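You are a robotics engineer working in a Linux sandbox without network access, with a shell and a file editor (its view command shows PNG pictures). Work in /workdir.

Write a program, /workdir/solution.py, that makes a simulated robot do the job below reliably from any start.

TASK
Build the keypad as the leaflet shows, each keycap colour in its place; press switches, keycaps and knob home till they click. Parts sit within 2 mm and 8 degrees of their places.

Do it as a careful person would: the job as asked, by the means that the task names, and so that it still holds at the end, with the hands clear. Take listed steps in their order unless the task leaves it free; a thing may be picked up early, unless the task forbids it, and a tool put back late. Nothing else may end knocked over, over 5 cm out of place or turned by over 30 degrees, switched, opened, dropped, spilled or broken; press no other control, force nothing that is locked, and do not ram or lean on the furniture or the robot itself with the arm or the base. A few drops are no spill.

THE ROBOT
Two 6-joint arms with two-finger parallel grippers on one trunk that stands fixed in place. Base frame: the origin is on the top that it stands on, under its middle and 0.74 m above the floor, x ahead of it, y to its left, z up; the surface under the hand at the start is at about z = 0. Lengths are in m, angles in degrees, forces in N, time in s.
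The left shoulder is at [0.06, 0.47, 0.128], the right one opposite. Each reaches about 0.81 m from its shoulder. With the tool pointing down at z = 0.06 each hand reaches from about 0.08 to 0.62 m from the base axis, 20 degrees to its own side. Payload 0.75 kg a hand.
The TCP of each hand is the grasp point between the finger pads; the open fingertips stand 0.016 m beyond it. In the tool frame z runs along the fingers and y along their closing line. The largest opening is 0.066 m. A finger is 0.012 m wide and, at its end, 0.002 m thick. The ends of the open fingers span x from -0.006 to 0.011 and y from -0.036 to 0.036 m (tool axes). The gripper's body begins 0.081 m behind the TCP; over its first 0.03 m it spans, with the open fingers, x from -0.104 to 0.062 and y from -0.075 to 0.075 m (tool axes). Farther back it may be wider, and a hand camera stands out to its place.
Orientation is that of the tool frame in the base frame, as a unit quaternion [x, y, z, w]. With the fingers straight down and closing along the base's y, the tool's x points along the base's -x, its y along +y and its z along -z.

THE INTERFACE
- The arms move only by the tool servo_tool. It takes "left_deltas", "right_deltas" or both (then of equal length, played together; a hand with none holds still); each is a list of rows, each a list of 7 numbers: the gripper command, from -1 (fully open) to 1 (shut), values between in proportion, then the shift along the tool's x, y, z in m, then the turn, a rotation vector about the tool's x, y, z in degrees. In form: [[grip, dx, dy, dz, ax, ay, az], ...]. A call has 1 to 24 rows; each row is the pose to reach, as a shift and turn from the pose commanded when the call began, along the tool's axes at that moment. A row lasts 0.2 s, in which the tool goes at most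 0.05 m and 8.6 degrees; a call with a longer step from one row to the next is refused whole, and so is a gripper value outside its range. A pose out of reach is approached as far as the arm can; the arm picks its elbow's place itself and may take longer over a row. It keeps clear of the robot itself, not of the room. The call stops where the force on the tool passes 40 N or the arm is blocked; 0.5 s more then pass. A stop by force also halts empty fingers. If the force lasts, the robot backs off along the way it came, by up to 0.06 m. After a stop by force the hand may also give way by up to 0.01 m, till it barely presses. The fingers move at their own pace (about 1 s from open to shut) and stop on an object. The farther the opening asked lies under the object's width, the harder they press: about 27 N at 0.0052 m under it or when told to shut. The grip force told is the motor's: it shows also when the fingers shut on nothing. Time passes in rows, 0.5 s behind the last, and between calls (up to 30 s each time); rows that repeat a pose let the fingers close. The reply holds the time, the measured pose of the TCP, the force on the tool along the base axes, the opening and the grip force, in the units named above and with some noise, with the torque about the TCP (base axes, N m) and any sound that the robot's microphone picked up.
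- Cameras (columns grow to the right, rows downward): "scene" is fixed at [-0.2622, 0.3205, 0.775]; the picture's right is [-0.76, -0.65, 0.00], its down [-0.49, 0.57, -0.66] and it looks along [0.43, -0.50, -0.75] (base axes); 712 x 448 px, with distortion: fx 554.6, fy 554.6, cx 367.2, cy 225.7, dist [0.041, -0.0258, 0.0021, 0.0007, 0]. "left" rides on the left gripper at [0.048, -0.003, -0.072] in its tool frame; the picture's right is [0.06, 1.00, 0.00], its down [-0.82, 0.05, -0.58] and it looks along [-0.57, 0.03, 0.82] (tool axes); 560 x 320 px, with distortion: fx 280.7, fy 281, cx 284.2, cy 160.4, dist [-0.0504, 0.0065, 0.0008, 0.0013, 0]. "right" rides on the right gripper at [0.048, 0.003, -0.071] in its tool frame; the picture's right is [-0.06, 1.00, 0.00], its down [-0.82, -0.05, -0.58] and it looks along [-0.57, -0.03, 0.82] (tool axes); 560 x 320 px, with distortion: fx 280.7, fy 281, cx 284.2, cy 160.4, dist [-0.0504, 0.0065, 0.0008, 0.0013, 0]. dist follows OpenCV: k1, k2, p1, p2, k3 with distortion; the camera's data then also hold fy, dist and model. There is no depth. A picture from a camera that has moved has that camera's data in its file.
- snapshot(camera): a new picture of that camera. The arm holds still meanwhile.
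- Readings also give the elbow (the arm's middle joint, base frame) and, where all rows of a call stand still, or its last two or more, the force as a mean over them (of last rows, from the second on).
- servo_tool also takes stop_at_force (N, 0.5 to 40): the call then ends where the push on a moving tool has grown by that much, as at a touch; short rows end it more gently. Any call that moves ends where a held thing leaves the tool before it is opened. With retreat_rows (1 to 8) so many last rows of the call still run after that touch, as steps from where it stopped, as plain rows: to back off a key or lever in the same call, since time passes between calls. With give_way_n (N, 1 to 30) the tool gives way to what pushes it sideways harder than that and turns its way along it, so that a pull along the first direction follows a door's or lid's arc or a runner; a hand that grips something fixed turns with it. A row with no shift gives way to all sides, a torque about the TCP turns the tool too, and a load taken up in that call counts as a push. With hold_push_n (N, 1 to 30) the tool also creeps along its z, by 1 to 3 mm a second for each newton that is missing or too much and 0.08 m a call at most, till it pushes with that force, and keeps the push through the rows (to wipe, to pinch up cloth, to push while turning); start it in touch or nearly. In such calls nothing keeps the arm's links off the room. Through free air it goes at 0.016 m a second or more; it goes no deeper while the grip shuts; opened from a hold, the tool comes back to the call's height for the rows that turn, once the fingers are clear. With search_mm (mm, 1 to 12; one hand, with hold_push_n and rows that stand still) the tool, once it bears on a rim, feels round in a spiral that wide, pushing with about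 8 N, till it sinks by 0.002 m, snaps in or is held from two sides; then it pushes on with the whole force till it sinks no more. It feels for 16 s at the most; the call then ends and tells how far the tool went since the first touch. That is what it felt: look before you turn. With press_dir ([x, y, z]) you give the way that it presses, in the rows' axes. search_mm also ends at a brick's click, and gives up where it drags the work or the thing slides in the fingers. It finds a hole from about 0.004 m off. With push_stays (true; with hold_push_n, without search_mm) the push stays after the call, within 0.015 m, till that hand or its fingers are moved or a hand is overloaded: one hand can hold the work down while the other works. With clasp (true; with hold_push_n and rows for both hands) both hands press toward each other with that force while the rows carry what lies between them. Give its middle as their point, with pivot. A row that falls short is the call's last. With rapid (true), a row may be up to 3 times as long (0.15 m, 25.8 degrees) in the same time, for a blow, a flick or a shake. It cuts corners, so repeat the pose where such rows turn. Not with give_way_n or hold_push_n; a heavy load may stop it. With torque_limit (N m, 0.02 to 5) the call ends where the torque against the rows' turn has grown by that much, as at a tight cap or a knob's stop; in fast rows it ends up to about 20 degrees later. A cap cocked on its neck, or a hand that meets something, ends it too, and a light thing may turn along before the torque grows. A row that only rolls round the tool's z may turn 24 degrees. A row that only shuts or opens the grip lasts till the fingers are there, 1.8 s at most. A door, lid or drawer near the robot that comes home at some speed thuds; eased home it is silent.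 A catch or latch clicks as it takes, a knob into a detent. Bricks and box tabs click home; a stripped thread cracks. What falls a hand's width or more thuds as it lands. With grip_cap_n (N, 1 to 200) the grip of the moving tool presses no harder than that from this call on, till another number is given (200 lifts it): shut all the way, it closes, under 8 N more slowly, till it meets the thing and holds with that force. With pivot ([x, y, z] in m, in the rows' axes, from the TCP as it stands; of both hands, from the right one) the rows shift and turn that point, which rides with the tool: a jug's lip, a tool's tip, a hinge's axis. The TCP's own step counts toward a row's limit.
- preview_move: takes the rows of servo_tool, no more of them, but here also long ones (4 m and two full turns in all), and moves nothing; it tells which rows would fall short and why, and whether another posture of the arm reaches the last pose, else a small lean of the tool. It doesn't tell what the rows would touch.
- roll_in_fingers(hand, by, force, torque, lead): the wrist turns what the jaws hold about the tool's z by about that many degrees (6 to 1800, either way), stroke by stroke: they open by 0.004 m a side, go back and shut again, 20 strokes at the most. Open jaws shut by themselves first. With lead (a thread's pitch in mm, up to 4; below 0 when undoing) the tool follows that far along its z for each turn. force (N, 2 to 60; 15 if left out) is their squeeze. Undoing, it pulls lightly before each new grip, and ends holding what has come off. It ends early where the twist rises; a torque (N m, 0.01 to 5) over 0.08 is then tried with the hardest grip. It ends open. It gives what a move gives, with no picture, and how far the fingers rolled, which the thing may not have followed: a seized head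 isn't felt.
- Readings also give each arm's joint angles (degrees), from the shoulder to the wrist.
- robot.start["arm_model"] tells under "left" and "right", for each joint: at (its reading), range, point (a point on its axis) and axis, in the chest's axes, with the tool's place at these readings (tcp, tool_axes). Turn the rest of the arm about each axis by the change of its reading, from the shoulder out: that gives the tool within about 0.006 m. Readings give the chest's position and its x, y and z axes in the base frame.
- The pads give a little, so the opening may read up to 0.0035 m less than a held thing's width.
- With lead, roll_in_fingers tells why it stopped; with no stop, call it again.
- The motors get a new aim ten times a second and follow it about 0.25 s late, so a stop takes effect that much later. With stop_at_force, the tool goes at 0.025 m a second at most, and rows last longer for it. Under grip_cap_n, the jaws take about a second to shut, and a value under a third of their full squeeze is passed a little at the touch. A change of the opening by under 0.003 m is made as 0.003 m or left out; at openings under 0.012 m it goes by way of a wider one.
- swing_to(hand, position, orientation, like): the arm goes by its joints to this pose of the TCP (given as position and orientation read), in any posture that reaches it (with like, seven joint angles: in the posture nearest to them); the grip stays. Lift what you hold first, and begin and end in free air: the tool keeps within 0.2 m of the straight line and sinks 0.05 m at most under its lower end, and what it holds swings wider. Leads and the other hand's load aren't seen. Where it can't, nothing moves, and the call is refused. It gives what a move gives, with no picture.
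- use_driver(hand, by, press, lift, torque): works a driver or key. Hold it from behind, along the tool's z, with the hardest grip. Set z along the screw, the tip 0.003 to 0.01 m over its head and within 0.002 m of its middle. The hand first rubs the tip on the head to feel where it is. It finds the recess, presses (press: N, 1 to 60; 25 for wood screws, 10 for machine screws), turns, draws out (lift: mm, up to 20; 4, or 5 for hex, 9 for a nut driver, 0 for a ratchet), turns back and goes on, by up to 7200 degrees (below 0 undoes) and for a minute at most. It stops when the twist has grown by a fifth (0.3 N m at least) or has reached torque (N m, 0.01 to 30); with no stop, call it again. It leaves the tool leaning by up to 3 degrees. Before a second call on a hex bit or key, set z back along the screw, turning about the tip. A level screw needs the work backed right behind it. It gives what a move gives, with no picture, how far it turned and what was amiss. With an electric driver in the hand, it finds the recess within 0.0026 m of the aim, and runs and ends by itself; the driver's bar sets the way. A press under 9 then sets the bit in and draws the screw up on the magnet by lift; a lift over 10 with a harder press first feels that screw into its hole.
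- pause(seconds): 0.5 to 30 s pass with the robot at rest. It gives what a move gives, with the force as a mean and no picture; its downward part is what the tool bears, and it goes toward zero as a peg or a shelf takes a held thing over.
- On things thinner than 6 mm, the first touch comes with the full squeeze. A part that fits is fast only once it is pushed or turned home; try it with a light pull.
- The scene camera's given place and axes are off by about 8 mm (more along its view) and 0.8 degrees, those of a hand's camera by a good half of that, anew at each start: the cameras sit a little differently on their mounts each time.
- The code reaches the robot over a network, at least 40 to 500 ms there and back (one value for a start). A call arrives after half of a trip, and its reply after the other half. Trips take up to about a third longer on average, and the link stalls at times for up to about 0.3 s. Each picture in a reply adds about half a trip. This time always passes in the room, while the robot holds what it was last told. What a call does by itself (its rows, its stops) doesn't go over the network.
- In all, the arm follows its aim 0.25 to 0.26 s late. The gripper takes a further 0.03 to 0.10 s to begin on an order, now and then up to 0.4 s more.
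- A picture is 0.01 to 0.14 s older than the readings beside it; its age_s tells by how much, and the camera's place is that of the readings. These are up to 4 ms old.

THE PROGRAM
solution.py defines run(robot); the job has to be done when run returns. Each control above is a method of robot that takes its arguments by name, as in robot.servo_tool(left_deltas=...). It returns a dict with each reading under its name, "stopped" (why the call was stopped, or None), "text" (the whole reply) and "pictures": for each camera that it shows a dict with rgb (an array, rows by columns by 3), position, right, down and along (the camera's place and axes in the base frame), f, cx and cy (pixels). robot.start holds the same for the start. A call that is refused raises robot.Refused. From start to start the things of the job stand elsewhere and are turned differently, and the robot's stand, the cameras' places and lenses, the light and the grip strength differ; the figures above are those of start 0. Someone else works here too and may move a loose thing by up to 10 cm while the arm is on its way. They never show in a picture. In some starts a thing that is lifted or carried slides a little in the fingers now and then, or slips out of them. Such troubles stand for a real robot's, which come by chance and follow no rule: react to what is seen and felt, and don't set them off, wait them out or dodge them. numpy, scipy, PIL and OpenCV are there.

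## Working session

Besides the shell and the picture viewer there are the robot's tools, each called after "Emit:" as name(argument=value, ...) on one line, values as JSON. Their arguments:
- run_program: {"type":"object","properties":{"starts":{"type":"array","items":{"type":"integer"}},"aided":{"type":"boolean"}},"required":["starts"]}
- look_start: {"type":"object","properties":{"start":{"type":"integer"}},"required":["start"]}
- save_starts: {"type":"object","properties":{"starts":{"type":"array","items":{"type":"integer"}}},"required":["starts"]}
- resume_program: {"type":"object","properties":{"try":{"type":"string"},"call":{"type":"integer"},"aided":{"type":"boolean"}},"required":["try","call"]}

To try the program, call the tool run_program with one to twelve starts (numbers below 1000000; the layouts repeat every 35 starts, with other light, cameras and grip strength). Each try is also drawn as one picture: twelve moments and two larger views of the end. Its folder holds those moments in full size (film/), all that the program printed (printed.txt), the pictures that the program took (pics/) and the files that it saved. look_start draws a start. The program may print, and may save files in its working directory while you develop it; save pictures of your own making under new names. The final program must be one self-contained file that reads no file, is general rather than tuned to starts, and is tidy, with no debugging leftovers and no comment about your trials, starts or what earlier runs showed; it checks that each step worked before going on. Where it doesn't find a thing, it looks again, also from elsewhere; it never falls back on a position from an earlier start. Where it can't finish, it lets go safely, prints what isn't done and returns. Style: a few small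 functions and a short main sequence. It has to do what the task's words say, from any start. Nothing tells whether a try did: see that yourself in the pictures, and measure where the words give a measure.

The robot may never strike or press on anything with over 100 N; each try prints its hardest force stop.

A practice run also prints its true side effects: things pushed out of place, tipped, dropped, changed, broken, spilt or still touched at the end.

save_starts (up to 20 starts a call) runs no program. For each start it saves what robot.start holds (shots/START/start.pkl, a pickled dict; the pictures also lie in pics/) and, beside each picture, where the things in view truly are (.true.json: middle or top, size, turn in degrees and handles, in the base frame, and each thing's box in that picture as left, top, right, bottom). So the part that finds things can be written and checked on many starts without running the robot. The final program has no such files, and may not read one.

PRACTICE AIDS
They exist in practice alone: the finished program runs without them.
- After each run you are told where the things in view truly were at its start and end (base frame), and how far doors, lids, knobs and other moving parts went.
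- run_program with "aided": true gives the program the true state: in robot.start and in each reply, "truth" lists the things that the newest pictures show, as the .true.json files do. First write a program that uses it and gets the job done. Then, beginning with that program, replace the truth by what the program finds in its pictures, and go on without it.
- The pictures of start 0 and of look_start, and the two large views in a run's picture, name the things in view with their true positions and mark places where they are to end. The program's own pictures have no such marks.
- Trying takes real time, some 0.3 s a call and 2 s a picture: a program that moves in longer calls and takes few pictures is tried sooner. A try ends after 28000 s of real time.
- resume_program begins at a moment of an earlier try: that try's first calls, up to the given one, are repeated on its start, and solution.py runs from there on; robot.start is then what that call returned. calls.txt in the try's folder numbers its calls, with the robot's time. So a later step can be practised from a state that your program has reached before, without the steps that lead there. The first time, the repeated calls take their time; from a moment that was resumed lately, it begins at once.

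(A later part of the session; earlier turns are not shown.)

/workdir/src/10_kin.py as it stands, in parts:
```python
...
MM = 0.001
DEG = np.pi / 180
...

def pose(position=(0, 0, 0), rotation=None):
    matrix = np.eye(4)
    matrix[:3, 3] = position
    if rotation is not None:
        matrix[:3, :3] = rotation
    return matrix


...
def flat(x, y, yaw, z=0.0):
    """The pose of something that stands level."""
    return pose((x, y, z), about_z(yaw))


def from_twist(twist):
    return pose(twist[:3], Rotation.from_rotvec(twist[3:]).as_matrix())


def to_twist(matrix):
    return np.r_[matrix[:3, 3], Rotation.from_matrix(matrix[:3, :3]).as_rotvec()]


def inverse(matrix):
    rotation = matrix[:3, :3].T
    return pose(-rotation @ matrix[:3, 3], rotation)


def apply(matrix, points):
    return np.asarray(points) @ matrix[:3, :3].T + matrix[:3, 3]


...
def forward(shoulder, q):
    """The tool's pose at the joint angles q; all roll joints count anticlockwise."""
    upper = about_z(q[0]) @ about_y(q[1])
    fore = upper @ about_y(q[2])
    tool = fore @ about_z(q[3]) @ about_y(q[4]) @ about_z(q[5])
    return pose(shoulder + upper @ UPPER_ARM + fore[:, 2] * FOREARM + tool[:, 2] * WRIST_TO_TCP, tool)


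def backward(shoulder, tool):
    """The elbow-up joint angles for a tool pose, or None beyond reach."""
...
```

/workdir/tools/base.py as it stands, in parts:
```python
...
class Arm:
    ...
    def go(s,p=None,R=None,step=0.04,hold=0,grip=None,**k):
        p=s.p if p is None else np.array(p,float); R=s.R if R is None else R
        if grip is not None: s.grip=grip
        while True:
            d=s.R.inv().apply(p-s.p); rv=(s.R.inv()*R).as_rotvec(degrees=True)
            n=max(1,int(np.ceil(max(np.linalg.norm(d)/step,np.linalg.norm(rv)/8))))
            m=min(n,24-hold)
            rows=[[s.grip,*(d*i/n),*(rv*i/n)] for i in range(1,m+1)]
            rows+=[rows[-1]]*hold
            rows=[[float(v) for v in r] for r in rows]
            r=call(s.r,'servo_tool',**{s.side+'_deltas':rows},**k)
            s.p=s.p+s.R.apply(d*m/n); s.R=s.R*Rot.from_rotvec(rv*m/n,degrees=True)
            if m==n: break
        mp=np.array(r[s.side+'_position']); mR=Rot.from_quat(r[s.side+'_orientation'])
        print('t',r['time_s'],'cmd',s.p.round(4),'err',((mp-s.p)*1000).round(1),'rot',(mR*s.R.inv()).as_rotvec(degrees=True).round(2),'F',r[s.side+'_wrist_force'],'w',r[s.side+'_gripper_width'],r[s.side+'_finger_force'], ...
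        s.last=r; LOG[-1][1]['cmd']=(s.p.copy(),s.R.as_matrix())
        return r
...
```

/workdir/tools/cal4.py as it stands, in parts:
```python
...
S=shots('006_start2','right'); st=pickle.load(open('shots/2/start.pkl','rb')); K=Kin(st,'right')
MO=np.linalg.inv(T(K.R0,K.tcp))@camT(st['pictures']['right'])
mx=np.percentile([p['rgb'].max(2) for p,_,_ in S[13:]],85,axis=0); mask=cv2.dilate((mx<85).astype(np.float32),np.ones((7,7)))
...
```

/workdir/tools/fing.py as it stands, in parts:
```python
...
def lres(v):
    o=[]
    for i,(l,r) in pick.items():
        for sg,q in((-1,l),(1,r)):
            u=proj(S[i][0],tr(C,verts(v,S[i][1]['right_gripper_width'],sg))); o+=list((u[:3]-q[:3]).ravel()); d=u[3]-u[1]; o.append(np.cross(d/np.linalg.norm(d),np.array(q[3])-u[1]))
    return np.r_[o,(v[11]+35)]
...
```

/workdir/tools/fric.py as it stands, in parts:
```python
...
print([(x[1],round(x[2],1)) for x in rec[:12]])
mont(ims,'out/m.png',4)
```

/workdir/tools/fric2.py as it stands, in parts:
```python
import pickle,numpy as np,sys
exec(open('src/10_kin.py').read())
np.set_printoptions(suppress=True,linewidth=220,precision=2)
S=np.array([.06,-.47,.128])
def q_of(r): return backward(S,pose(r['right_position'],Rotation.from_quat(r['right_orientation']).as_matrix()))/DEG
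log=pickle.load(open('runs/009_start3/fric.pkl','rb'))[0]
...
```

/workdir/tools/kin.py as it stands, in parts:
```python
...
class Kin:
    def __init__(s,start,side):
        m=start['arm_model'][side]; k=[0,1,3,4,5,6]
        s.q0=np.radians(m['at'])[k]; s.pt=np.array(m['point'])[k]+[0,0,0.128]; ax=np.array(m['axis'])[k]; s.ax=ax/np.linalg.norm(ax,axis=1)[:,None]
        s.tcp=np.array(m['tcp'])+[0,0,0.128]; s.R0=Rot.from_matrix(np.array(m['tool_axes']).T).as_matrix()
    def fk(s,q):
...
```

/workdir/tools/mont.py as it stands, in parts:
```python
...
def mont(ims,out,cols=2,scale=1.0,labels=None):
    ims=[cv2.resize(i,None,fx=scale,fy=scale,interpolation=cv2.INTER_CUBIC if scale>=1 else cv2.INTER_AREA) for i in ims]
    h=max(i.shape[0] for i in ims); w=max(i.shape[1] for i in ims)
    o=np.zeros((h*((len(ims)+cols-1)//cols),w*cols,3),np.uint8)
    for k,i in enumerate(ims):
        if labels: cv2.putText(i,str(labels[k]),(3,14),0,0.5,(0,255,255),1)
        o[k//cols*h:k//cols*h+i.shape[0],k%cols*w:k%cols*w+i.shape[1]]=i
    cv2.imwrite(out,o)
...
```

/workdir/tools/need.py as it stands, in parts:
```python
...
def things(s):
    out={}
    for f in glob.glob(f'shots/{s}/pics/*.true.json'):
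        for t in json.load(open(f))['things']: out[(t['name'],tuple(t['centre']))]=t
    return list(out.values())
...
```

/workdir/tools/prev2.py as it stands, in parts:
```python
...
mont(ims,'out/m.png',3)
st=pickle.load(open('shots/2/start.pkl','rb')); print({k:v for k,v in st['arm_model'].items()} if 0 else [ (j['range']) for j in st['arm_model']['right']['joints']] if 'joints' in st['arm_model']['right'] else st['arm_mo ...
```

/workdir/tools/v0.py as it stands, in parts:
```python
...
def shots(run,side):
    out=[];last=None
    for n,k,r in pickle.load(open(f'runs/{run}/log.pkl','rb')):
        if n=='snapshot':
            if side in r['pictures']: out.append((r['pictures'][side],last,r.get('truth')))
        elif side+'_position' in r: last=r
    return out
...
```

```bash
cd /workdir; python - <<'E'
s=open('src/10_kin.py').read()
s=s.replace('''    return pose(twist[:3], Rotation.from_rotvec(twist[3:]).as_matrix())''','''    return pose(twist[:3], cv2.Rodrigues(np.array(twist[3:], float))[0])''')
open('src/10_kin.py','w').write(s)
E
cat > src/20_shapes.py <<'E'


# ---------------------------------------------------------------- shapes (sizes in mm)

def rectangle(width, depth, z, x=0.0, y=0.0):
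    return np.array([[x + i * width / 2, y + j * depth / 2, z] for i, j in ((-1, -1), (1, -1), (1, 1), (-1, 1))])


def square(size, z, x=0.0, y=0.0):
    return rectangle(size, size, z, x, y)


def circle(diameter, z, x=0.0, y=0.0, corners=24):
    angles = np.arange(corners) * 2 * np.pi / corners
    return np.c_[x + np.cos(angles) * diameter / 2, y + np.sin(angles) * diameter / 2, np.full(corners, z)]


def outline(*rings):
    return [edge for ring in rings for edge in zip(ring, np.roll(ring, -1, axis=0))]


class Shape:
    """Edges, sampled as points with directions, and the convex solids that can hide them."""

    def __init__(self, edges, solids=(), spacing=1.5):
        self.edges, self.solids = np.array(edges, float), [np.array(solid, float) for solid in solids]
        starts, spans = self.edges[:, 0], self.edges[:, 1] - self.edges[:, 0]
        lengths = np.linalg.norm(spans, axis=1)
        counts = np.maximum(lengths // spacing - 1, 1).astype(int)
        self.edge_of = np.repeat(np.arange(len(counts)), counts)
        shares = np.concatenate([(np.arange(count) + 1) / (count + 1) for count in counts])
        self.points = (starts[self.edge_of] + spans[self.edge_of] * shares[:, None]) * MM
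        self.along = (spans / lengths[:, None])[self.edge_of]
        self.faces = [np.unique(ConvexHull(solid * MM).equations.round(7), axis=0) for solid in self.solids]

    def unhidden(self, eye):
        """Which points have a free line of sight to the eye."""
        free = np.ones(len(self.points), bool)
        for faces in self.faces:
            near = self.points @ faces[:, :3].T + faces[:, 3] + 0.05 * MM
            far = eye @ faces[:, :3].T + faces[:, 3]
            crossing = near / (near - far + 1e-12)
            enters = np.where(near > 0, np.where(far > 0, 2, crossing), 0).max(axis=1)
            leaves = np.where((near <= 0) & (far > 0), crossing, 1).min(axis=1)
            free &= enters >= leaves
        return free


def switch_shape():
    foot, flange, waist, top = square(14, 0), square(15.5, 4.9), square(15.2, 8.8), square(12.5, 10.8)
    return Shape(outline(foot, flange, top, square(7, 10.85)) + list(zip(foot, square(14, 4.6))) + list(zip(flange, waist)),
                 [np.r_[foot, square(14, 4.9)], np.r_[flange, waist, top], np.r_[square(3.5, 10.8), square(3.5, 15)]])


def cap_shape():
    foot, top = square(18, 0), square(15.5, 10.1)
    return Shape(outline(foot, top) + list(zip(foot, top)), [np.r_[foot, top]])


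def knob_shape():
    foot, top = circle(26, 0), circle(25, 16)
    return Shape(outline(foot, top), [np.r_[foot, top]])


PLATE = 18.0
SOCKETS = [(x, y) for y in (20, -20) for x in (-46, -21, 4)]
SHAFT = (43, -10)


def case_shape(seated=()):
    """The case with parts on it, given as pairs of a shape and its offset."""
    top = rectangle(132, 78, PLATE)
    edges = outline(top, rectangle(32, 14, PLATE, 42.5, 22), *[square(14.35, PLATE, x, y) for x, y in SOCKETS])
    solids = [np.r_[circle(6, PLATE, *SHAFT, 8), circle(6, 32, *SHAFT, 8)], np.r_[top, rectangle(132, 78, 0)]]
    for shape, offset in seated:
        edges += list(shape.edges + offset)
        solids += [solid + offset for solid in shape.solids]
    return Shape(edges, solids, spacing=2.2)


# A finger as the hand's camera sees it, y counted outward from its pad: flank, two tip corners, inner edge.
FINGER = np.array([[14.03, 16.63, -15.87], [8.41, 0.09, 16.32], [-1.59, -0.15, 15.13], [-20.18, 5.06, -35.0]])
TIPS = np.array([3.4, 0.0, 15.8]) * MM


def finger_outline(width, side):
    return (FINGER + (0, width / MM / 2, 0)) * (1, side, 1)


def fingers_shape(width):
    outlines = [finger_outline(width, side) for side in (-1, 1)]
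    return Shape([edge for corners in outlines for edge in zip(corners, corners[1:])])
E
cat > src/30_vision.py <<'E'


# ---------------------------------------------------------------- pictures

DIRECTIONS = 12


def camera_pose(picture):
    axes = np.array([picture["right"], picture["down"], picture["along"]]).T
    return pose(picture["position"], Rotation.from_matrix(axes).as_matrix())


def sample(image, pixels):
    pixels = np.asarray(pixels, np.float32)
    return cv2.remap(image, pixels[..., 0], pixels[..., 1], cv2.INTER_CUBIC, borderMode=cv2.BORDER_REPLICATE)


def edge_maps(image, clear):
    """For each of several directions across an edge: how clearly each pixel shows such an edge."""
    smooth = cv2.GaussianBlur(image, (0, 0), 0.8)
    across, down = cv2.Sobel(smooth, -1, 1, 0) / 8, cv2.Sobel(smooth, -1, 0, 1) / 8
    total = np.sum(across ** 2 + down ** 2, axis=2)
    angles = np.arange(DIRECTIONS) * np.pi / DIRECTIONS
    shares = [np.sum((across * np.cos(a) + down * np.sin(a)) ** 2, axis=2) / (total + 1e-3) for a in angles]
    strength = np.sqrt(total) / (np.sqrt(total) + 8)
    return [np.where(clear, share ** 4 * strength - 0.27 * strength, 0).astype(np.float32) for share in shares]


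def shifted_scores(maps, pixels, normals, low, size):
    """How well edge points match the maps at every shift from low on, as a table of that size."""
    bins = np.round(np.arctan2(normals[:, 1], normals[:, 0]) * DIRECTIONS / np.pi).astype(int) % DIRECTIONS
    scores = np.zeros((size[1], size[0]), np.float32)
    height, width = maps[0].shape
    for (u, v), direction in zip(np.round(pixels + low).astype(int), bins):
        left, top, right, bottom = max(u, 0), max(v, 0), min(u + size[0], width), min(v + size[1], height)
        if left < right and top < bottom:
            scores[top - v:bottom - v, left - u:right - u] += maps[direction][top:bottom, left:right]
    return scores


class Shot:
    """A picture from a hand's camera, with the joint readings that go with it."""

    def __init__(self, arm, picture):
        self.arm = arm
        self.image = picture["rgb"].astype(np.float32)
        self.focal, self.centre = np.array([picture["f"], picture["fy"]]), np.array([picture["cx"], picture["cy"]])
        self.distortion = picture["dist"]
        self.q = backward(arm.shoulder, camera_pose(picture) @ inverse(arm.given_mount))
        self.clear = np.zeros(self.image.shape[:2], np.uint8)
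        self.clear[3:-3, 3:-3] = 1
        self._maps = None

    def project(self, points):
        k1, k2, p1, p2, _ = self.distortion
        x, y = np.moveaxis(np.clip(points[..., :2] / np.maximum(points[..., 2:], 0.01), -1.6, 1.6), -1, 0)
        r2 = x * x + y * y
        gain = 1 + k1 * r2 + k2 * r2 * r2
        bent = (x * gain + 2 * p1 * x * y + p2 * (r2 + 2 * x * x), y * gain + p1 * (r2 + 2 * y * y) + 2 * p2 * x * y)
        return np.stack(bent, axis=-1) * self.focal + self.centre

    def shows(self, pixels):
        u, v = np.moveaxis(np.clip(np.round(pixels).astype(int), 0, np.array(self.clear.shape[::-1]) - 1), -1, 0)
        return self.clear[v, u] > 0

    def cover(self, polygon, border=5):
        polygon = [np.round(polygon).astype(np.int32)]
        cv2.fillPoly(self.clear, polygon, 0)
        cv2.polylines(self.clear, polygon, True, 0, border)
        self._maps = None

    def cover_fingers(self):
        for side in (-1, 1):
            corners = finger_outline(self.arm.width, side)
            pixels = self.project(apply(inverse(self.arm.mount()), corners * MM))
            flank, _, _, inner = pixels
            below = inner + 3 * (inner - pixels[2])
            self.cover(np.r_[[flank + (600 * side, 0)], pixels, [below, below + (900 * side, 0)]], border=7)

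    def maps(self):
        if self._maps is None:
            self._maps = edge_maps(self.image, self.clear > 0)
        return self._maps

    def trace(self, shape, view):
        """Where a shape's points fall, the directions across their edges, and which are unhidden."""
        points = apply(view, shape.points)
        pixels = self.project(points)
        along = self.project(points + shape.along @ view[:3, :3].T * MM) - pixels
        lengths = np.linalg.norm(along, axis=1)
        broadside = lengths * points[:, 2] > 0.2 * MM * self.focal[0]
        normals = along[:, ::-1] * (1, -1) / (lengths[:, None] + 1e-9)
        return pixels, normals, broadside & shape.unhidden(inverse(view)[:3, 3])

    def nearest_edges(self, pixels, normals, reach):
        """How far along its normal the clearest edge lies from each pixel, and its contrast."""
        steps = np.arange(-reach - 1.5, reach + 1.6, 0.5)
        lines = pixels[:, None] + normals[:, None] * steps[:, None]
        sideways = normals[:, None, ::-1] * (1, -1)
        colours = sum(sample(self.image, lines + sideways * side) for side in (-1, 0, 1)) / 3
        contrast = np.linalg.norm(colours[:, 4:] - colours[:, :-4], axis=2)
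        before, middle, after, steps = contrast[:, :-2], contrast[:, 1:-1], contrast[:, 2:], steps[3:-3]
        merit = ((middle >= before) & (middle >= after)) * np.minimum(middle, 40) * np.exp(-(steps / reach) ** 2)
        best = np.arange(len(pixels)), merit.argmax(axis=1)
        bend = np.minimum(before[best] - 2 * middle[best] + after[best], -1e-6)
        offsets = steps[best[1]] + np.clip(0.25 * (before[best] - after[best]) / bend, -0.5, 0.5)
        return offsets, np.where(merit[best] > 0, middle[best], 0)


# ---------------------------------------------------------------- fitting shapes

class Fit:
    """A shape's pose in a picture: the expected view, bent by a twist until its edges match."""

    PIXEL_NOISE, EDGE_BIAS = 0.3, 0.2

    def __init__(self, shot, shape, view, prior, twist, reaches=(3.5, 2.5, 2.0, 1.5, 1.5)):
        self.twist, self.covariance, self.support, self.matched = twist, prior, 0.0, 0
        certainty = np.linalg.inv(prior)
        for reach in reaches:
            self.view = view @ from_twist(self.twist)
            pixels, normals, seen = shot.trace(shape, self.view)
            seen &= shot.shows(pixels)
            if seen.sum() < 8:
                self.support, self.matched = 0.0, 0
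                return
            offsets, contrast = shot.nearest_edges(pixels[seen], normals[seen], reach)
            slopes = self.slopes(shot, shape.points[seen], normals[seen])
            misses = offsets
            for _ in range(3):
                weights = self.weights(shape.edge_of[seen], contrast, misses / (0.3 * reach))
                self.covariance = np.linalg.inv(slopes.T @ (slopes * weights[:, None]) + certainty)
                step = self.covariance @ (slopes.T @ (weights * offsets) - certainty @ self.twist)
                misses = offsets - slopes @ step
            self.view = self.view @ from_twist(step)
            self.twist = to_twist(inverse(view) @ self.view)
        self.matched = np.sum((np.abs(misses) < 0.8) & (contrast > 10))
        self.support = self.matched / seen.sum()

    def slopes(self, shot, points, normals):
        """How far each edge point moves across its edge for each component of a twist."""
        placed = apply(self.view, points)
        pull = np.c_[normals, -np.sum(normals * placed[:, :2], axis=1) / placed[:, 2]] * shot.focal[0] / placed[:, 2:]
        pull = pull @ self.view[:3, :3]
        return np.c_[pull, np.cross(points, pull)]

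    def weights(self, edge_of, contrast, misses):
        """Faint and stray points count less, and the points of one edge share an error."""
        weights = np.clip((contrast - 6) / 20, 0, 1) / (1 + misses ** 2) ** 2 / self.PIXEL_NOISE ** 2
        return weights / (1 + np.bincount(edge_of, weights)[edge_of] * self.EDGE_BIAS ** 2)


def rough_twists(shot, shape, view, prior, tries=40, keep=3):
    """The twists within the prior at which the shape lies best on the picture's edges."""
    pixels, _, seen = shot.trace(shape, view)
    inside = np.all((pixels > -30) & (pixels < np.array(shot.clear.shape[::-1]) + 30), axis=1) & seen
    if inside.sum() < 8:
        return []
    middle = shape.points[inside].mean(axis=0)
    slide = np.array([shot.project(apply(view @ from_twist(step), middle)) for step in np.eye(6) * 1e-5])
    slide = (slide - shot.project(apply(view, middle))).T / 1e-5
    spread = slide @ prior @ slide.T
    to_shift = prior @ slide.T @ np.linalg.inv(spread)
    reach = int(min(3.5 * np.sqrt(spread.diagonal().max()) + 2, 60))
    shifts = np.mgrid[-reach:reach + 1, -reach:reach + 1][::-1].reshape(2, -1).T
    unlikely = 0.002 * inside.sum() * np.sum(shifts @ np.linalg.inv(spread + np.eye(2)) * shifts, axis=1)
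    draws = np.random.default_rng(0).multivariate_normal(np.zeros(6), 1.5 * prior, tries)
    found = []
    for twist in [np.zeros(6), *(draws - draws @ slide.T @ to_shift.T)]:
        pixels, normals, seen = shot.trace(shape, view @ from_twist(twist))
        scores = shifted_scores(shot.maps(), pixels[seen], normals[seen], -reach, (2 * reach + 1,) * 2).ravel() - unlikely
        start = view @ from_twist(twist + to_shift @ shifts[scores.argmax()])
        wanted = shot.project(apply(view @ from_twist(twist), middle)) + shifts[scores.argmax()]
        start[:2, 3] += (wanted - shot.project(apply(start, middle))) * apply(start, middle)[2] / shot.focal
        found.append((scores.max(), to_twist(inverse(view) @ start)))
    return [twist for _, twist in sorted(found, key=lambda item: -item[0])[:keep]]


def best_fit(shot, shape, view, prior, tries=12):
    starts = [np.zeros(6)] + rough_twists(shot, shape, view, prior, tries)
    return max((Fit(shot, shape, view, prior, twist) for twist in starts), key=lambda fit: fit.matched * fit.support)


# ---------------------------------------------------------------- what is known

class Estimate:
    """One Kalman filter for the errors of both arms and the places of all things."""

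    def __init__(self):
        self.mean, self.covariance = np.zeros(0), np.zeros((0, 0))

    def add(self, spread):
        index = len(self.mean) + np.arange(len(spread))
        self.mean, self.covariance = np.pad(self.mean, (0, len(spread))), np.pad(self.covariance, (0, len(spread)))
        self.blur(index, spread)
        return index

    def blur(self, index, spread):
        self.covariance[index, index] += np.square(spread)

    def restart(self, index, spread):
        self.mean[index] = self.covariance[index] = self.covariance[:, index] = 0
        self.blur(index, spread)

    def predict(self, placing, index):
        """A pose that depends on these entries, the covariance of its twist, and that with all entries."""
        expected = placing(self.mean)
        back, slopes = inverse(expected), np.zeros((6, len(self.mean)))
        for entry in index:
            change = back @ placing(self.mean + 1e-6 * (np.arange(len(self.mean)) == entry))
            slopes[:, entry] = np.r_[change[:3, 3], change[2, 1], change[0, 2], change[1, 0]] / 1e-6
        return expected, slopes @ self.covariance @ slopes.T, self.covariance @ slopes.T

    def correct(self, prior, link, twist, posterior):
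        gain = link @ np.linalg.inv(prior)
        self.mean = self.mean + gain @ twist
        self.covariance = self.covariance - gain @ (prior - posterior) @ gain.T


def spread(sideways, height, lean, turn):
    """Standard deviations for a twist, from mm and degrees."""
    return np.array([sideways * MM, sideways * MM, height * MM, lean * DEG, lean * DEG, turn * DEG])


class Thing:
    """Something with a known shape, placed in the base frame or, while held, in a tool's frame."""

    SLACK = np.diag(spread(0.1, 0.2, 0.15, 0.05) ** 2)

    def __init__(self, estimate, shape):
        self.estimate, self.shape = estimate, shape
        self.index = estimate.add(np.zeros(6))
        self.origin, self.holder = np.eye(4), None

    def put(self, origin, doubt, holder=None):
        self.origin, self.holder = origin, holder
        self.estimate.restart(self.index, doubt)

    def place(self, state=None):
        return self.origin @ from_twist((self.estimate.mean if state is None else state)[self.index])

    def expected_in(self, shot):
        def view(state):
            camera = shot.arm.mount(state) if self.holder else shot.arm.camera(shot.q, state)
            return inverse(camera) @ self.place(state)

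        view, prior, link = self.estimate.predict(view, np.r_[shot.arm.index, self.index])
        return view, prior + self.SLACK, link

    def observe(self, shot, support=0.5, tries=12):
        """Learns from the thing's look in a picture; gives the fit, or None if it is not where expected."""
        view, prior, link = self.expected_in(shot)
        fit = best_fit(shot, self.shape, view, prior, tries)
        if fit.support < support or fit.matched < 15 or fit.twist @ np.linalg.solve(prior, fit.twist) > 40:
            return None
        self.estimate.correct(prior, link, fit.twist, fit.covariance)
        return fit
E
cat > src/40_arm.py <<'E'


# ---------------------------------------------------------------- the arms

OPENING = 0.066


class Arm:
    """One arm. Poses are true ones; joint angles are those that the motors read."""

    ROW_SHIFT, ROW_TURN, MOST_ROWS = 0.035, 8.0 * DEG, 24
    OFFSETS = np.array([1.2, 1.2, 1.2, 2.0, 2.0, 2.5]) * DEG
    FLEX = np.array([3.0, 2.0, 1.0]) * DEG
    MOUNT = spread(4, 6, 0.5, 0.5)

    def __init__(self, robot, side, estimate):
        self.robot, self.side, self.estimate = robot, side, estimate
        self.outward = 1 if side == "left" else -1
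        self.shoulder = np.array([0.06, 0.47 * self.outward, 0.128])
        model = robot.start["arm_model"][side]
        axes = Rotation.from_matrix(np.array(model["tool_axes"]).T).as_matrix()
        tool = pose(np.add(model["tcp"], (0, 0, self.shoulder[2])), axes)
        self.given_mount = inverse(tool) @ camera_pose(robot.start["pictures"][side])
        self.index = estimate.add(np.r_[self.OFFSETS, self.FLEX, self.MOUNT])
        self.learnt_lag = np.zeros((2, 6))
        self.grip, self.q = -1.0, None
        self.read(robot.start)
        self.command = self.q

    # what the readings mean

    def errors(self, q, state=None):
        own = (self.estimate.mean if state is None else state)[self.index]
        fore = np.sin(q[1] + q[2])
        loads = (0.3 * (np.sin(q[1] + 0.2) + fore) - 0.35, fore - 0.95, np.sin(q[1] + q[2] + q[4]))
        return own[:6] + np.insert(own[6:9] * loads, (0, 2, 3), 0)

    def tool(self, q=None, state=None):
        q = self.q if q is None else q
        return forward(self.shoulder, q + self.errors(q, state))

    def mount(self, state=None):
        return self.given_mount @ from_twist((self.estimate.mean if state is None else state)[self.index[9:]])

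    def camera(self, q, state=None):
        return self.tool(q, state) @ self.mount(state)

    def joints_for(self, tool):
        q = backward(self.shoulder, tool)
        return None if q is None else q - self.errors(q - self.errors(q))

    def read(self, reply):
        side = self.side
        rotation = Rotation.from_quat(reply[side + "_orientation"]).as_matrix()
        q = backward(self.shoulder, pose(reply[side + "_position"], rotation))
        if self.q is not None:
            moved = min(np.abs(q - self.q)[:5].max(), 0.6) + 0.1 * abs(q[5] - self.q[5])
            self.estimate.blur(self.index[:6], np.full(6, 0.1 * DEG * np.sqrt(moved)))
        self.q, self.width = q, reply[side + "_gripper_width"]
        self.force = np.array(reply[side + "_wrist_force"])

    def look(self):
        shot = Shot(self, self.robot.snapshot(camera=self.side)["pictures"][self.side])
        self.q = shot.q
        shot.cover_fingers()
        return shot

    # moving

    def lag(self, q, direction):
        """How far each joint stays from its command after turning in a direction (+1, -1, or 0 at rest)."""
        reach = 0.3 * (np.sin(q[1] + 0.2) + np.sin(q[1] + q[2]))
        usual = np.array([[-0.22, 1.7 * reach - 0.75, -0.3, -0.3, -0.3, -0.3], [0.25, 4.8 * reach, 0.8, 0.3, 0.35, 0.3]])
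        forth, back = usual * DEG + self.learnt_lag
        return (forth + back + direction * (forth - back)) / 2

    def rows(self, commands):
        back = inverse(forward(self.shoulder, self.command))
        twists = [to_twist(back @ forward(self.shoulder, q)) for q in commands]
        return [[self.grip, *twist[:3].tolist(), *np.degrees(twist[3:]).tolist()] for twist in twists]

    def send(self, commands, **options):
        """Plays joint commands, one a row; gives the last reply."""
        for first in range(0, len(commands), self.MOST_ROWS):
            batch = commands[first:first + self.MOST_ROWS]
            reply = self.robot.servo_tool(**{self.side + "_deltas": self.rows(batch)}, **options)
            self.read(reply)
            self.command = batch[-1]
            if reply["stopped"] or "out of reach" in reply["text"]:
                self.command = self.q
                break
        return reply

    def steps(self, start, end, shift):
        """Joint angles from start to end, in steps that fit a row."""
        marks = [forward(self.shoulder, q) for q in np.linspace(start, end, 5)]
        twists = np.array([to_twist(inverse(a) @ b) for a, b in zip(marks, marks[1:])])
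        need = max(np.linalg.norm(twists[:, :3], axis=1).max() / shift, np.linalg.norm(twists[:, 3:], axis=1).max() / self.ROW_TURN)
        return list(np.linspace(start, end, int(4.2 * need) + 2)[1:])

    def follow(self, route, shift=ROW_SHIFT, **options):
        """Goes through joint angles, leading each joint by its friction, and eases into the last."""
        path = [self.q]
        for goal in route:
            path += self.steps(path[-1], goal, shift)
        path[-1:] = [path[-2] + (path[-1] - path[-2]) * share for share in (0.6, 0.9, 1.0)]
        direction, commands, anchor = np.zeros(6), [self.command], self.q
        for q in path[1:]:
            turned = np.abs(q - anchor) > 0.03 * DEG
            direction, anchor = np.where(turned, np.sign(q - anchor), direction), np.where(turned, q, anchor)
            commands += self.steps(commands[-1], q - self.lag(q, direction), 0.047)
        reply = self.send(commands[1:], **options)
        if not reply["stopped"] and not options:
            self.learn_lag(direction, np.abs(path[-1] - path[0]), self.q - path[-1])
        return reply

    def learn_lag(self, direction, travel, miss):
        gain = np.where(travel > 0.3 * DEG, 0.7, 0.4) * (np.abs(miss) < 1.5 * DEG)
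        self.learnt_lag += gain * miss * np.array([np.where(direction == sign, 1, 0.25) for sign in (1, -1)])

    def move(self, tool, shift=0.012, **options):
        """A short, straight move."""
        return self.follow([self.joints_for(tool)], shift, **options)

    def set_opening(self, width):
        self.grip = float(np.clip(1 - 2 * width / OPENING, -1, 1))

    def open_to(self, width):
        self.set_opening(width)
        return self.send([self.command])

    def swing(self, tool):
        """A free move by the joints, which also makes the commanded pose known."""
        quaternion = Rotation.from_matrix(tool[:3, :3]).as_quat()
        self.read(self.robot.swing_to(hand=self.side, position=tool[:3, 3].tolist(), orientation=quaternion.tolist()))
        self.command = backward(self.shoulder, tool)

    def calibrate_mount(self):
        """Finds where the camera truly sits, from the look of the fingers."""
        fingers = Thing(self.estimate, None)
        fingers.put(np.eye(4), np.zeros(6), holder=self)
        for width in (0.02, 0.044, OPENING):
            self.open_to(width)
            fingers.shape = fingers_shape(self.width)
            fingers.observe(Shot(self, self.robot.snapshot(camera=self.side)["pictures"][self.side]), tries=40)
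E
cat > tools/dev.py <<'E'


# ================================================================ development harness
import pickle, time
np.set_printoptions(suppress=True, linewidth=200, precision=2)
class Logged:
    def __init__(s, robot):
        s._r = robot; s.start = robot.start; s.Refused = robot.Refused; s.log = [('start', {}, robot.start)]; s.truth = {}; s.now = 0; s.n = 0
    def __getattr__(s, name):
        def call(**k):
            try: r = getattr(s._r, name)(**k)
            except s.Refused as e:
                s.log.append((name, k, ('refused', str(e)))); raise
            s.n += 1; s.now = r.get('time_s', s.now)
            c = dict(r); c['pictures'] = {n: dict(p, rgb=cv2.imencode('.png', p['rgb'])[1]) for n, p in r.get('pictures', {}).items()}
            s.log.append((name, k, c)); s.last = r
            return r
        return call
    def dump(s): pickle.dump(s.log, open('log.pkl', 'wb'))
def extra(reply):
    skip = ('time_s', 'left_', 'right_', 'chest', 'left joints', 'right joints', 'hardest press', 'stops so far')
    return ' | '.join(l for l in reply['text'].split('\n') if l and not l.startswith(skip))
def show(m): return '%s rpy %s' % ((m[:3, 3] * 1e3).round(2), Rotation.from_matrix(m[:3, :3]).as_euler('xyz', degrees=True).round(2))
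def overlay(shot, items, name=None, s=2):
    im = cv2.resize(shot.image[:, :, ::-1].astype(np.uint8), None, fx=s, fy=s, interpolation=cv2.INTER_CUBIC)
    for c in cv2.findContours(cv2.resize(shot.clear, None, fx=s, fy=s, interpolation=cv2.INTER_NEAREST), cv2.RETR_LIST, cv2.CHAIN_APPROX_NONE)[0]: cv2.polylines(im, [c], True, (255, 0, 255), 1)
    for shape, view in items:
        p, n, seen = shot.trace(shape, view); seen &= shot.shows(p)
        for u in p[seen]: cv2.circle(im, tuple(np.round(((u + .5) * s - .5) * 16).astype(int).tolist()), 12, (0, 255, 0), -1, cv2.LINE_AA, 4)
    if name: cv2.imwrite(name, im)
    return im
E
cat > tools/t_core.py <<'E'
import glob,sys
for f in sorted(glob.glob('src/*.py')): exec(open(f).read())
exec(open('tools/dev.py').read())
sys.path.insert(0,'tools'); from mont import mont
class R: pass
robot=R(); robot.start=pickle.load(open('shots/2/start.pkl','rb'))
L=pickle.load(open('runs/006_start2/log.pkl','rb'))
est=Estimate(); arm=Arm(robot,'right',est); P=[]
for n,k,r in L:
    if n=='snapshot':
        if 'right' in r['pictures']: P.append((r['pictures']['right'],last))
    else: last=r
ims=[]
fingers=Thing(est,None); fingers.put(np.eye(4),np.zeros(6),arm)
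for i in (8,5,3):
    arm.read(P[i][1]); fingers.shape=fingers_shape(arm.width); s=Shot(arm,P[i][0]); t=time.time(); f=fingers.observe(s,tries=40)
    print(arm.width,f and (f.support,f.matched),est.mean[arm.index[9:]]*[1e3,1e3,1e3,57,57,57],time.time()-t)
case=Thing(est,case_shape()); case.put(flat(.276,-.111,-88*DEG),spread(10,.5,.05,3))
for i in list(range(13,25)):
    arm.read(P[i][1]); s=Shot(arm,P[i][0]); s.cover_fingers(); t=time.time(); f=case.observe(s,tries=30)
    print(i,f and (round(f.support,2),f.matched,f.twist*[1e3,1e3,1e3,57,57,57]),est.mean[arm.index[:9]]/DEG,round(time.time()-t,2))
    if i<16: ims.append(overlay(s,[(case.shape,case.expected_in(s)[0])]))
print(show(case.place()),np.sqrt(est.covariance.diagonal())[:9]/DEG)
for shape,idx,pos in[(switch_shape(),range(25,31),(.396,-.246,32)),(cap_shape(),range(31,37),(.213,-.337,-46)),(knob_shape(),range(37,43),(.23,.031,0)),(cap_shape(),range(43,49),(.16,-.228,-74))]:
    part=Thing(est,shape); part.put(flat(*pos[:2],pos[2]*DEG),spread(4,.2,.1,4))
    for i in idx:
        arm.read(P[i][1]); s=Shot(arm,P[i][0]); s.cover_fingers(); t=time.time(); f=part.observe(s)
        print(i,f and (round(f.support,2),f.matched,f.twist*[1e3,1e3,1e3,57,57,57]),show(part.place()),round(time.time()-t,2))
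    ims.append(overlay(s,[(part.shape,part.expected_in(s)[0])]))
mont(ims[:6],'out/m.png',2,.8)
E
python tools/t_core.py
```

```text
0.0181 (np.float64(0.9919354838709677), np.int64(123)) [ 4.14  5.91 -5.15 -0.29 -0.21 -0.37] 0.1581110954284668
0.04 (np.float64(0.9919354838709677), np.int64(123)) [ 4.14  5.92 -4.92 -0.23 -0.2  -0.41] 0.11689424514770508
0.0659 (np.float64(1.0), np.int64(124)) [ 4.13  5.94 -4.78 -0.18 -0.19 -0.44] 0.11984443664550781
13 (np.float64(0.92), np.int64(250), array([ 1.75, -2.36,  0.01, -1.69,  0.44, -1.22])) [ 0.38  0.06 -0.03 -1.85 -0.54 -0.    0.02  0.    0.  ] 0.22
14 (np.float64(0.87), np.int64(253), array([ 0.2 , -0.16, -0.56,  0.01,  0.11, -0.05])) [ 0.43  0.06 -0.02 -1.79 -0.52  0.52 -0.7  -0.44 -0.01] 0.23
15 (np.float64(0.98), np.int64(313), array([-0.19, -0.32,  0.47, -0.01,  0.04,  0.13])) [ 0.4   0.05 -0.02 -1.89 -0.49  0.45 -0.36 -0.43  0.09] 0.21
16 (np.float64(0.89), np.int64(228), array([ 0.3 ,  0.26, -0.15,  0.01, -0.06,  0.07])) [ 0.41  0.14 -0.21 -1.86 -0.38  0.45 -0.39 -0.52  0.17] 0.22
17 (np.float64(0.91), np.int64(243), array([-0.17, -0.17, -0.74, -0.  ,  0.29, -0.06])) [ 0.39  0.15 -0.42 -1.99 -0.16  0.23  0.08 -0.57  0.36] 0.16
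18 (np.float64(0.92), np.int64(296), array([ 0.46,  0.21,  0.16,  0.01, -0.07, -0.02])) [ 0.41  0.19 -0.49 -1.95 -0.15  0.22  0.1  -0.66  0.42] 0.15
19 (np.float64(0.94), np.int64(276), array([ 0.08, -0.05,  0.35,  0.01,  0.08, -0.03])) [ 0.43  0.26 -0.5  -1.98 -0.17  0.18 -0.02 -0.69  0.39] 0.14
20 (np.float64(0.95), np.int64(284), array([-0.79, -0.19,  0.57,  0.08,  0.08,  0.04])) [ 0.37  0.22 -0.36 -1.95 -0.15  0.19  0.06 -0.54  0.37] 0.13
21 (np.float64(0.86), np.int64(219), array([-0.21,  0.43, -0.11,  0.01, -0.11,  0.03])) [ 0.37  0.11 -0.25 -1.93 -0.2   0.25  0.31 -1.01  0.25] 0.14
22 (np.float64(0.81), np.int64(217), array([ 0.75,  0.5 ,  0.05, -0.07, -0.11, -0.21])) [ 0.48  0.13 -0.26 -1.95 -0.31  0.27  0.27 -1.11  0.2 ] 0.16
23 (np.float64(0.92), np.int64(274), array([-0.3 , -0.3 , -0.  , -0.04,  0.07, -0.  ])) [ 0.44  0.15 -0.28 -1.99 -0.32  0.24  0.22 -1.11  0.2 ] 0.18
24 (np.float64(0.99), np.int64(283), array([ 0.28, -0.65,  0.08, -0.09, -0.18,  0.02])) [ 0.41  0.18 -0.3  -2.02 -0.35  0.43  0.19 -0.85  0.27] 0.18
[ 279.36 -112.92   -0.03] rpy [  0.     0.   -88.35] [0.86 0.2  0.25 0.12 0.15 0.31 0.71 0.88 0.21]
25 (np.float64(0.93), np.int64(64), array([ 2.47, -4.57, -0.85, -0.09,  0.08, -0.81])) [ 398.65 -245.8    -0.04] rpy [-0.01 -0.   31.63] 0.12
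26 (np.float64(0.9), np.int64(52), array([-0.07,  0.19, -1.09, -0.07,  0.02,  0.07])) [ 398.61 -245.86   -0.06] rpy [-0.02 -0.01 31.69] 0.13
27 (np.float64(0.92), np.int64(67), array([ 0.68, -0.21, -0.05,  0.01,  0.01, -0.36])) [ 398.77 -245.81   -0.07] rpy [-0.03 -0.01 31.37] 0.14
28 (np.float64(0.79), np.int64(57), array([-0.25,  0.05, -0.33,  0.04,  0.04, -0.18])) [ 398.75 -245.8    -0.07] rpy [-0.02 -0.01 31.22] 0.1
29 (np.float64(0.84), np.int64(67), array([-0.29,  1.81,  0.29,  0.27,  0.16,  0.25])) [ 399.03 -245.73   -0.07] rpy [-0.01 -0.01 31.35] 0.11
30 (np.float64(0.84), np.int64(58), array([ 0.38, -0.81, -0.54, -0.07, -0.08,  0.03])) [ 399.16 -245.65   -0.08] rpy [-0.   -0.03 31.46] 0.1
31 (np.float64(0.87), np.int64(77), array([ 2.28,  0.57,  0.65,  0.13, -0.  ,  0.25])) [ 214.22 -338.46    0.05] rpy [  0.01   0.   -45.66] 0.11
32 (np.float64(0.94), np.int64(75), array([ 0.09, -0.09,  0.31, -0.04, -0.04,  0.03])) [ 214.38 -338.31    0.07] rpy [  0.01  -0.   -45.62] 0.1
33 (np.float64(0.9), np.int64(80), array([ 0.04,  0.45,  0.15,  0.15, -0.05, -0.01])) [ 214.53 -338.18    0.06] rpy [  0.02  -0.01 -45.66] 0.1
34 (np.float64(0.89), np.int64(79), array([-0.17,  0.28,  0.03,  0.09, -0.06,  0.11])) [ 214.76 -338.      0.05] rpy [  0.02  -0.02 -45.65] 0.1
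35 (np.float64(0.93), np.int64(68), array([-0.43, -0.5 , -0.81, -0.07,  0.08, -0.05])) [ 215.13 -337.67    0.04] rpy [  0.04  -0.01 -45.71] 0.1
36 (np.float64(0.92), np.int64(67), array([ 0.03, -0.12,  0.13,  0.05,  0.03,  0.03])) [ 215.15 -337.68    0.04] rpy [  0.04  -0.01 -45.68] 0.1
37 (np.float64(0.71), np.int64(25), array([ 0.66,  0.41,  2.74,  0.38,  0.09, -0.06])) [230.15  30.84   0.03] rpy [0.02 0.03 0.04] 0.1
38 (np.float64(0.94), np.int64(29), array([ 0.3 , -0.11, -1.31, -0.05,  0.08,  0.03])) [230.23  30.91   0.03] rpy [0.02 0.04 0.06] 0.09
39 (np.float64(0.94), np.int64(29), array([-0.12,  0.1 ,  0.09,  0.01,  0.01,  0.  ])) [230.24  30.91   0.03] rpy [0.02 0.04 0.07] 0.1
40 (np.float64(0.91), np.int64(30), array([-0.12, -0.15, -0.19, -0.04, -0.04, -0.03])) [230.24  30.88   0.03] rpy [0.02 0.04 0.09] 0.1
41 (np.float64(0.94), np.int64(29), array([-0.03,  0.12, -0.12,  0.07,  0.06, -0.  ])) [230.22  30.83   0.03] rpy [0.03 0.04 0.1 ] 0.1
42 (np.float64(0.82), np.int64(28), array([-0.27,  0.05,  0.41, -0.07,  0.09, -0.  ])) [230.27  30.93   0.03] rpy [0.01 0.06 0.07] 0.09
43 (np.float64(0.97), np.int64(75), array([ 0.68,  1.48,  0.41,  0.07, -0.02, -0.62])) [ 161.25 -228.45    0.03] rpy [  0.01  -0.01 -74.63] 0.1
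44 (np.float64(0.99), np.int64(68), array([ 0.28,  0.39, -0.84,  0.08, -0.06,  0.03])) [ 161.15 -228.85   -0.02] rpy [  0.01  -0.01 -74.56] 0.1
45 (np.float64(1.0), np.int64(69), array([ 0.14,  0.04, -0.59,  0.03,  0.  ,  0.03])) [ 161.14 -228.93   -0.06] rpy [  0.02  -0.01 -74.56] 0.1
46 (np.float64(0.92), np.int64(73), array([-0.01, -0.07, -0.24,  0.03,  0.02,  0.04])) [ 161.11 -228.96   -0.07] rpy [  0.02  -0.   -74.57] 0.1
47 (np.float64(0.97), np.int64(71), array([ 0.06, -0.02, -0.4 ,  0.05, -0.04,  0.06])) [ 161.25 -228.65   -0.08] rpy [  0.04   0.01 -74.57] 0.1
48 (np.float64(0.93), np.int64(68), array([-0.31, -0.27,  0.21,  0.01,  0.04,  0.06])) [ 161.27 -228.71   -0.08] rpy [  0.05   0.   -74.51] 0.1
```

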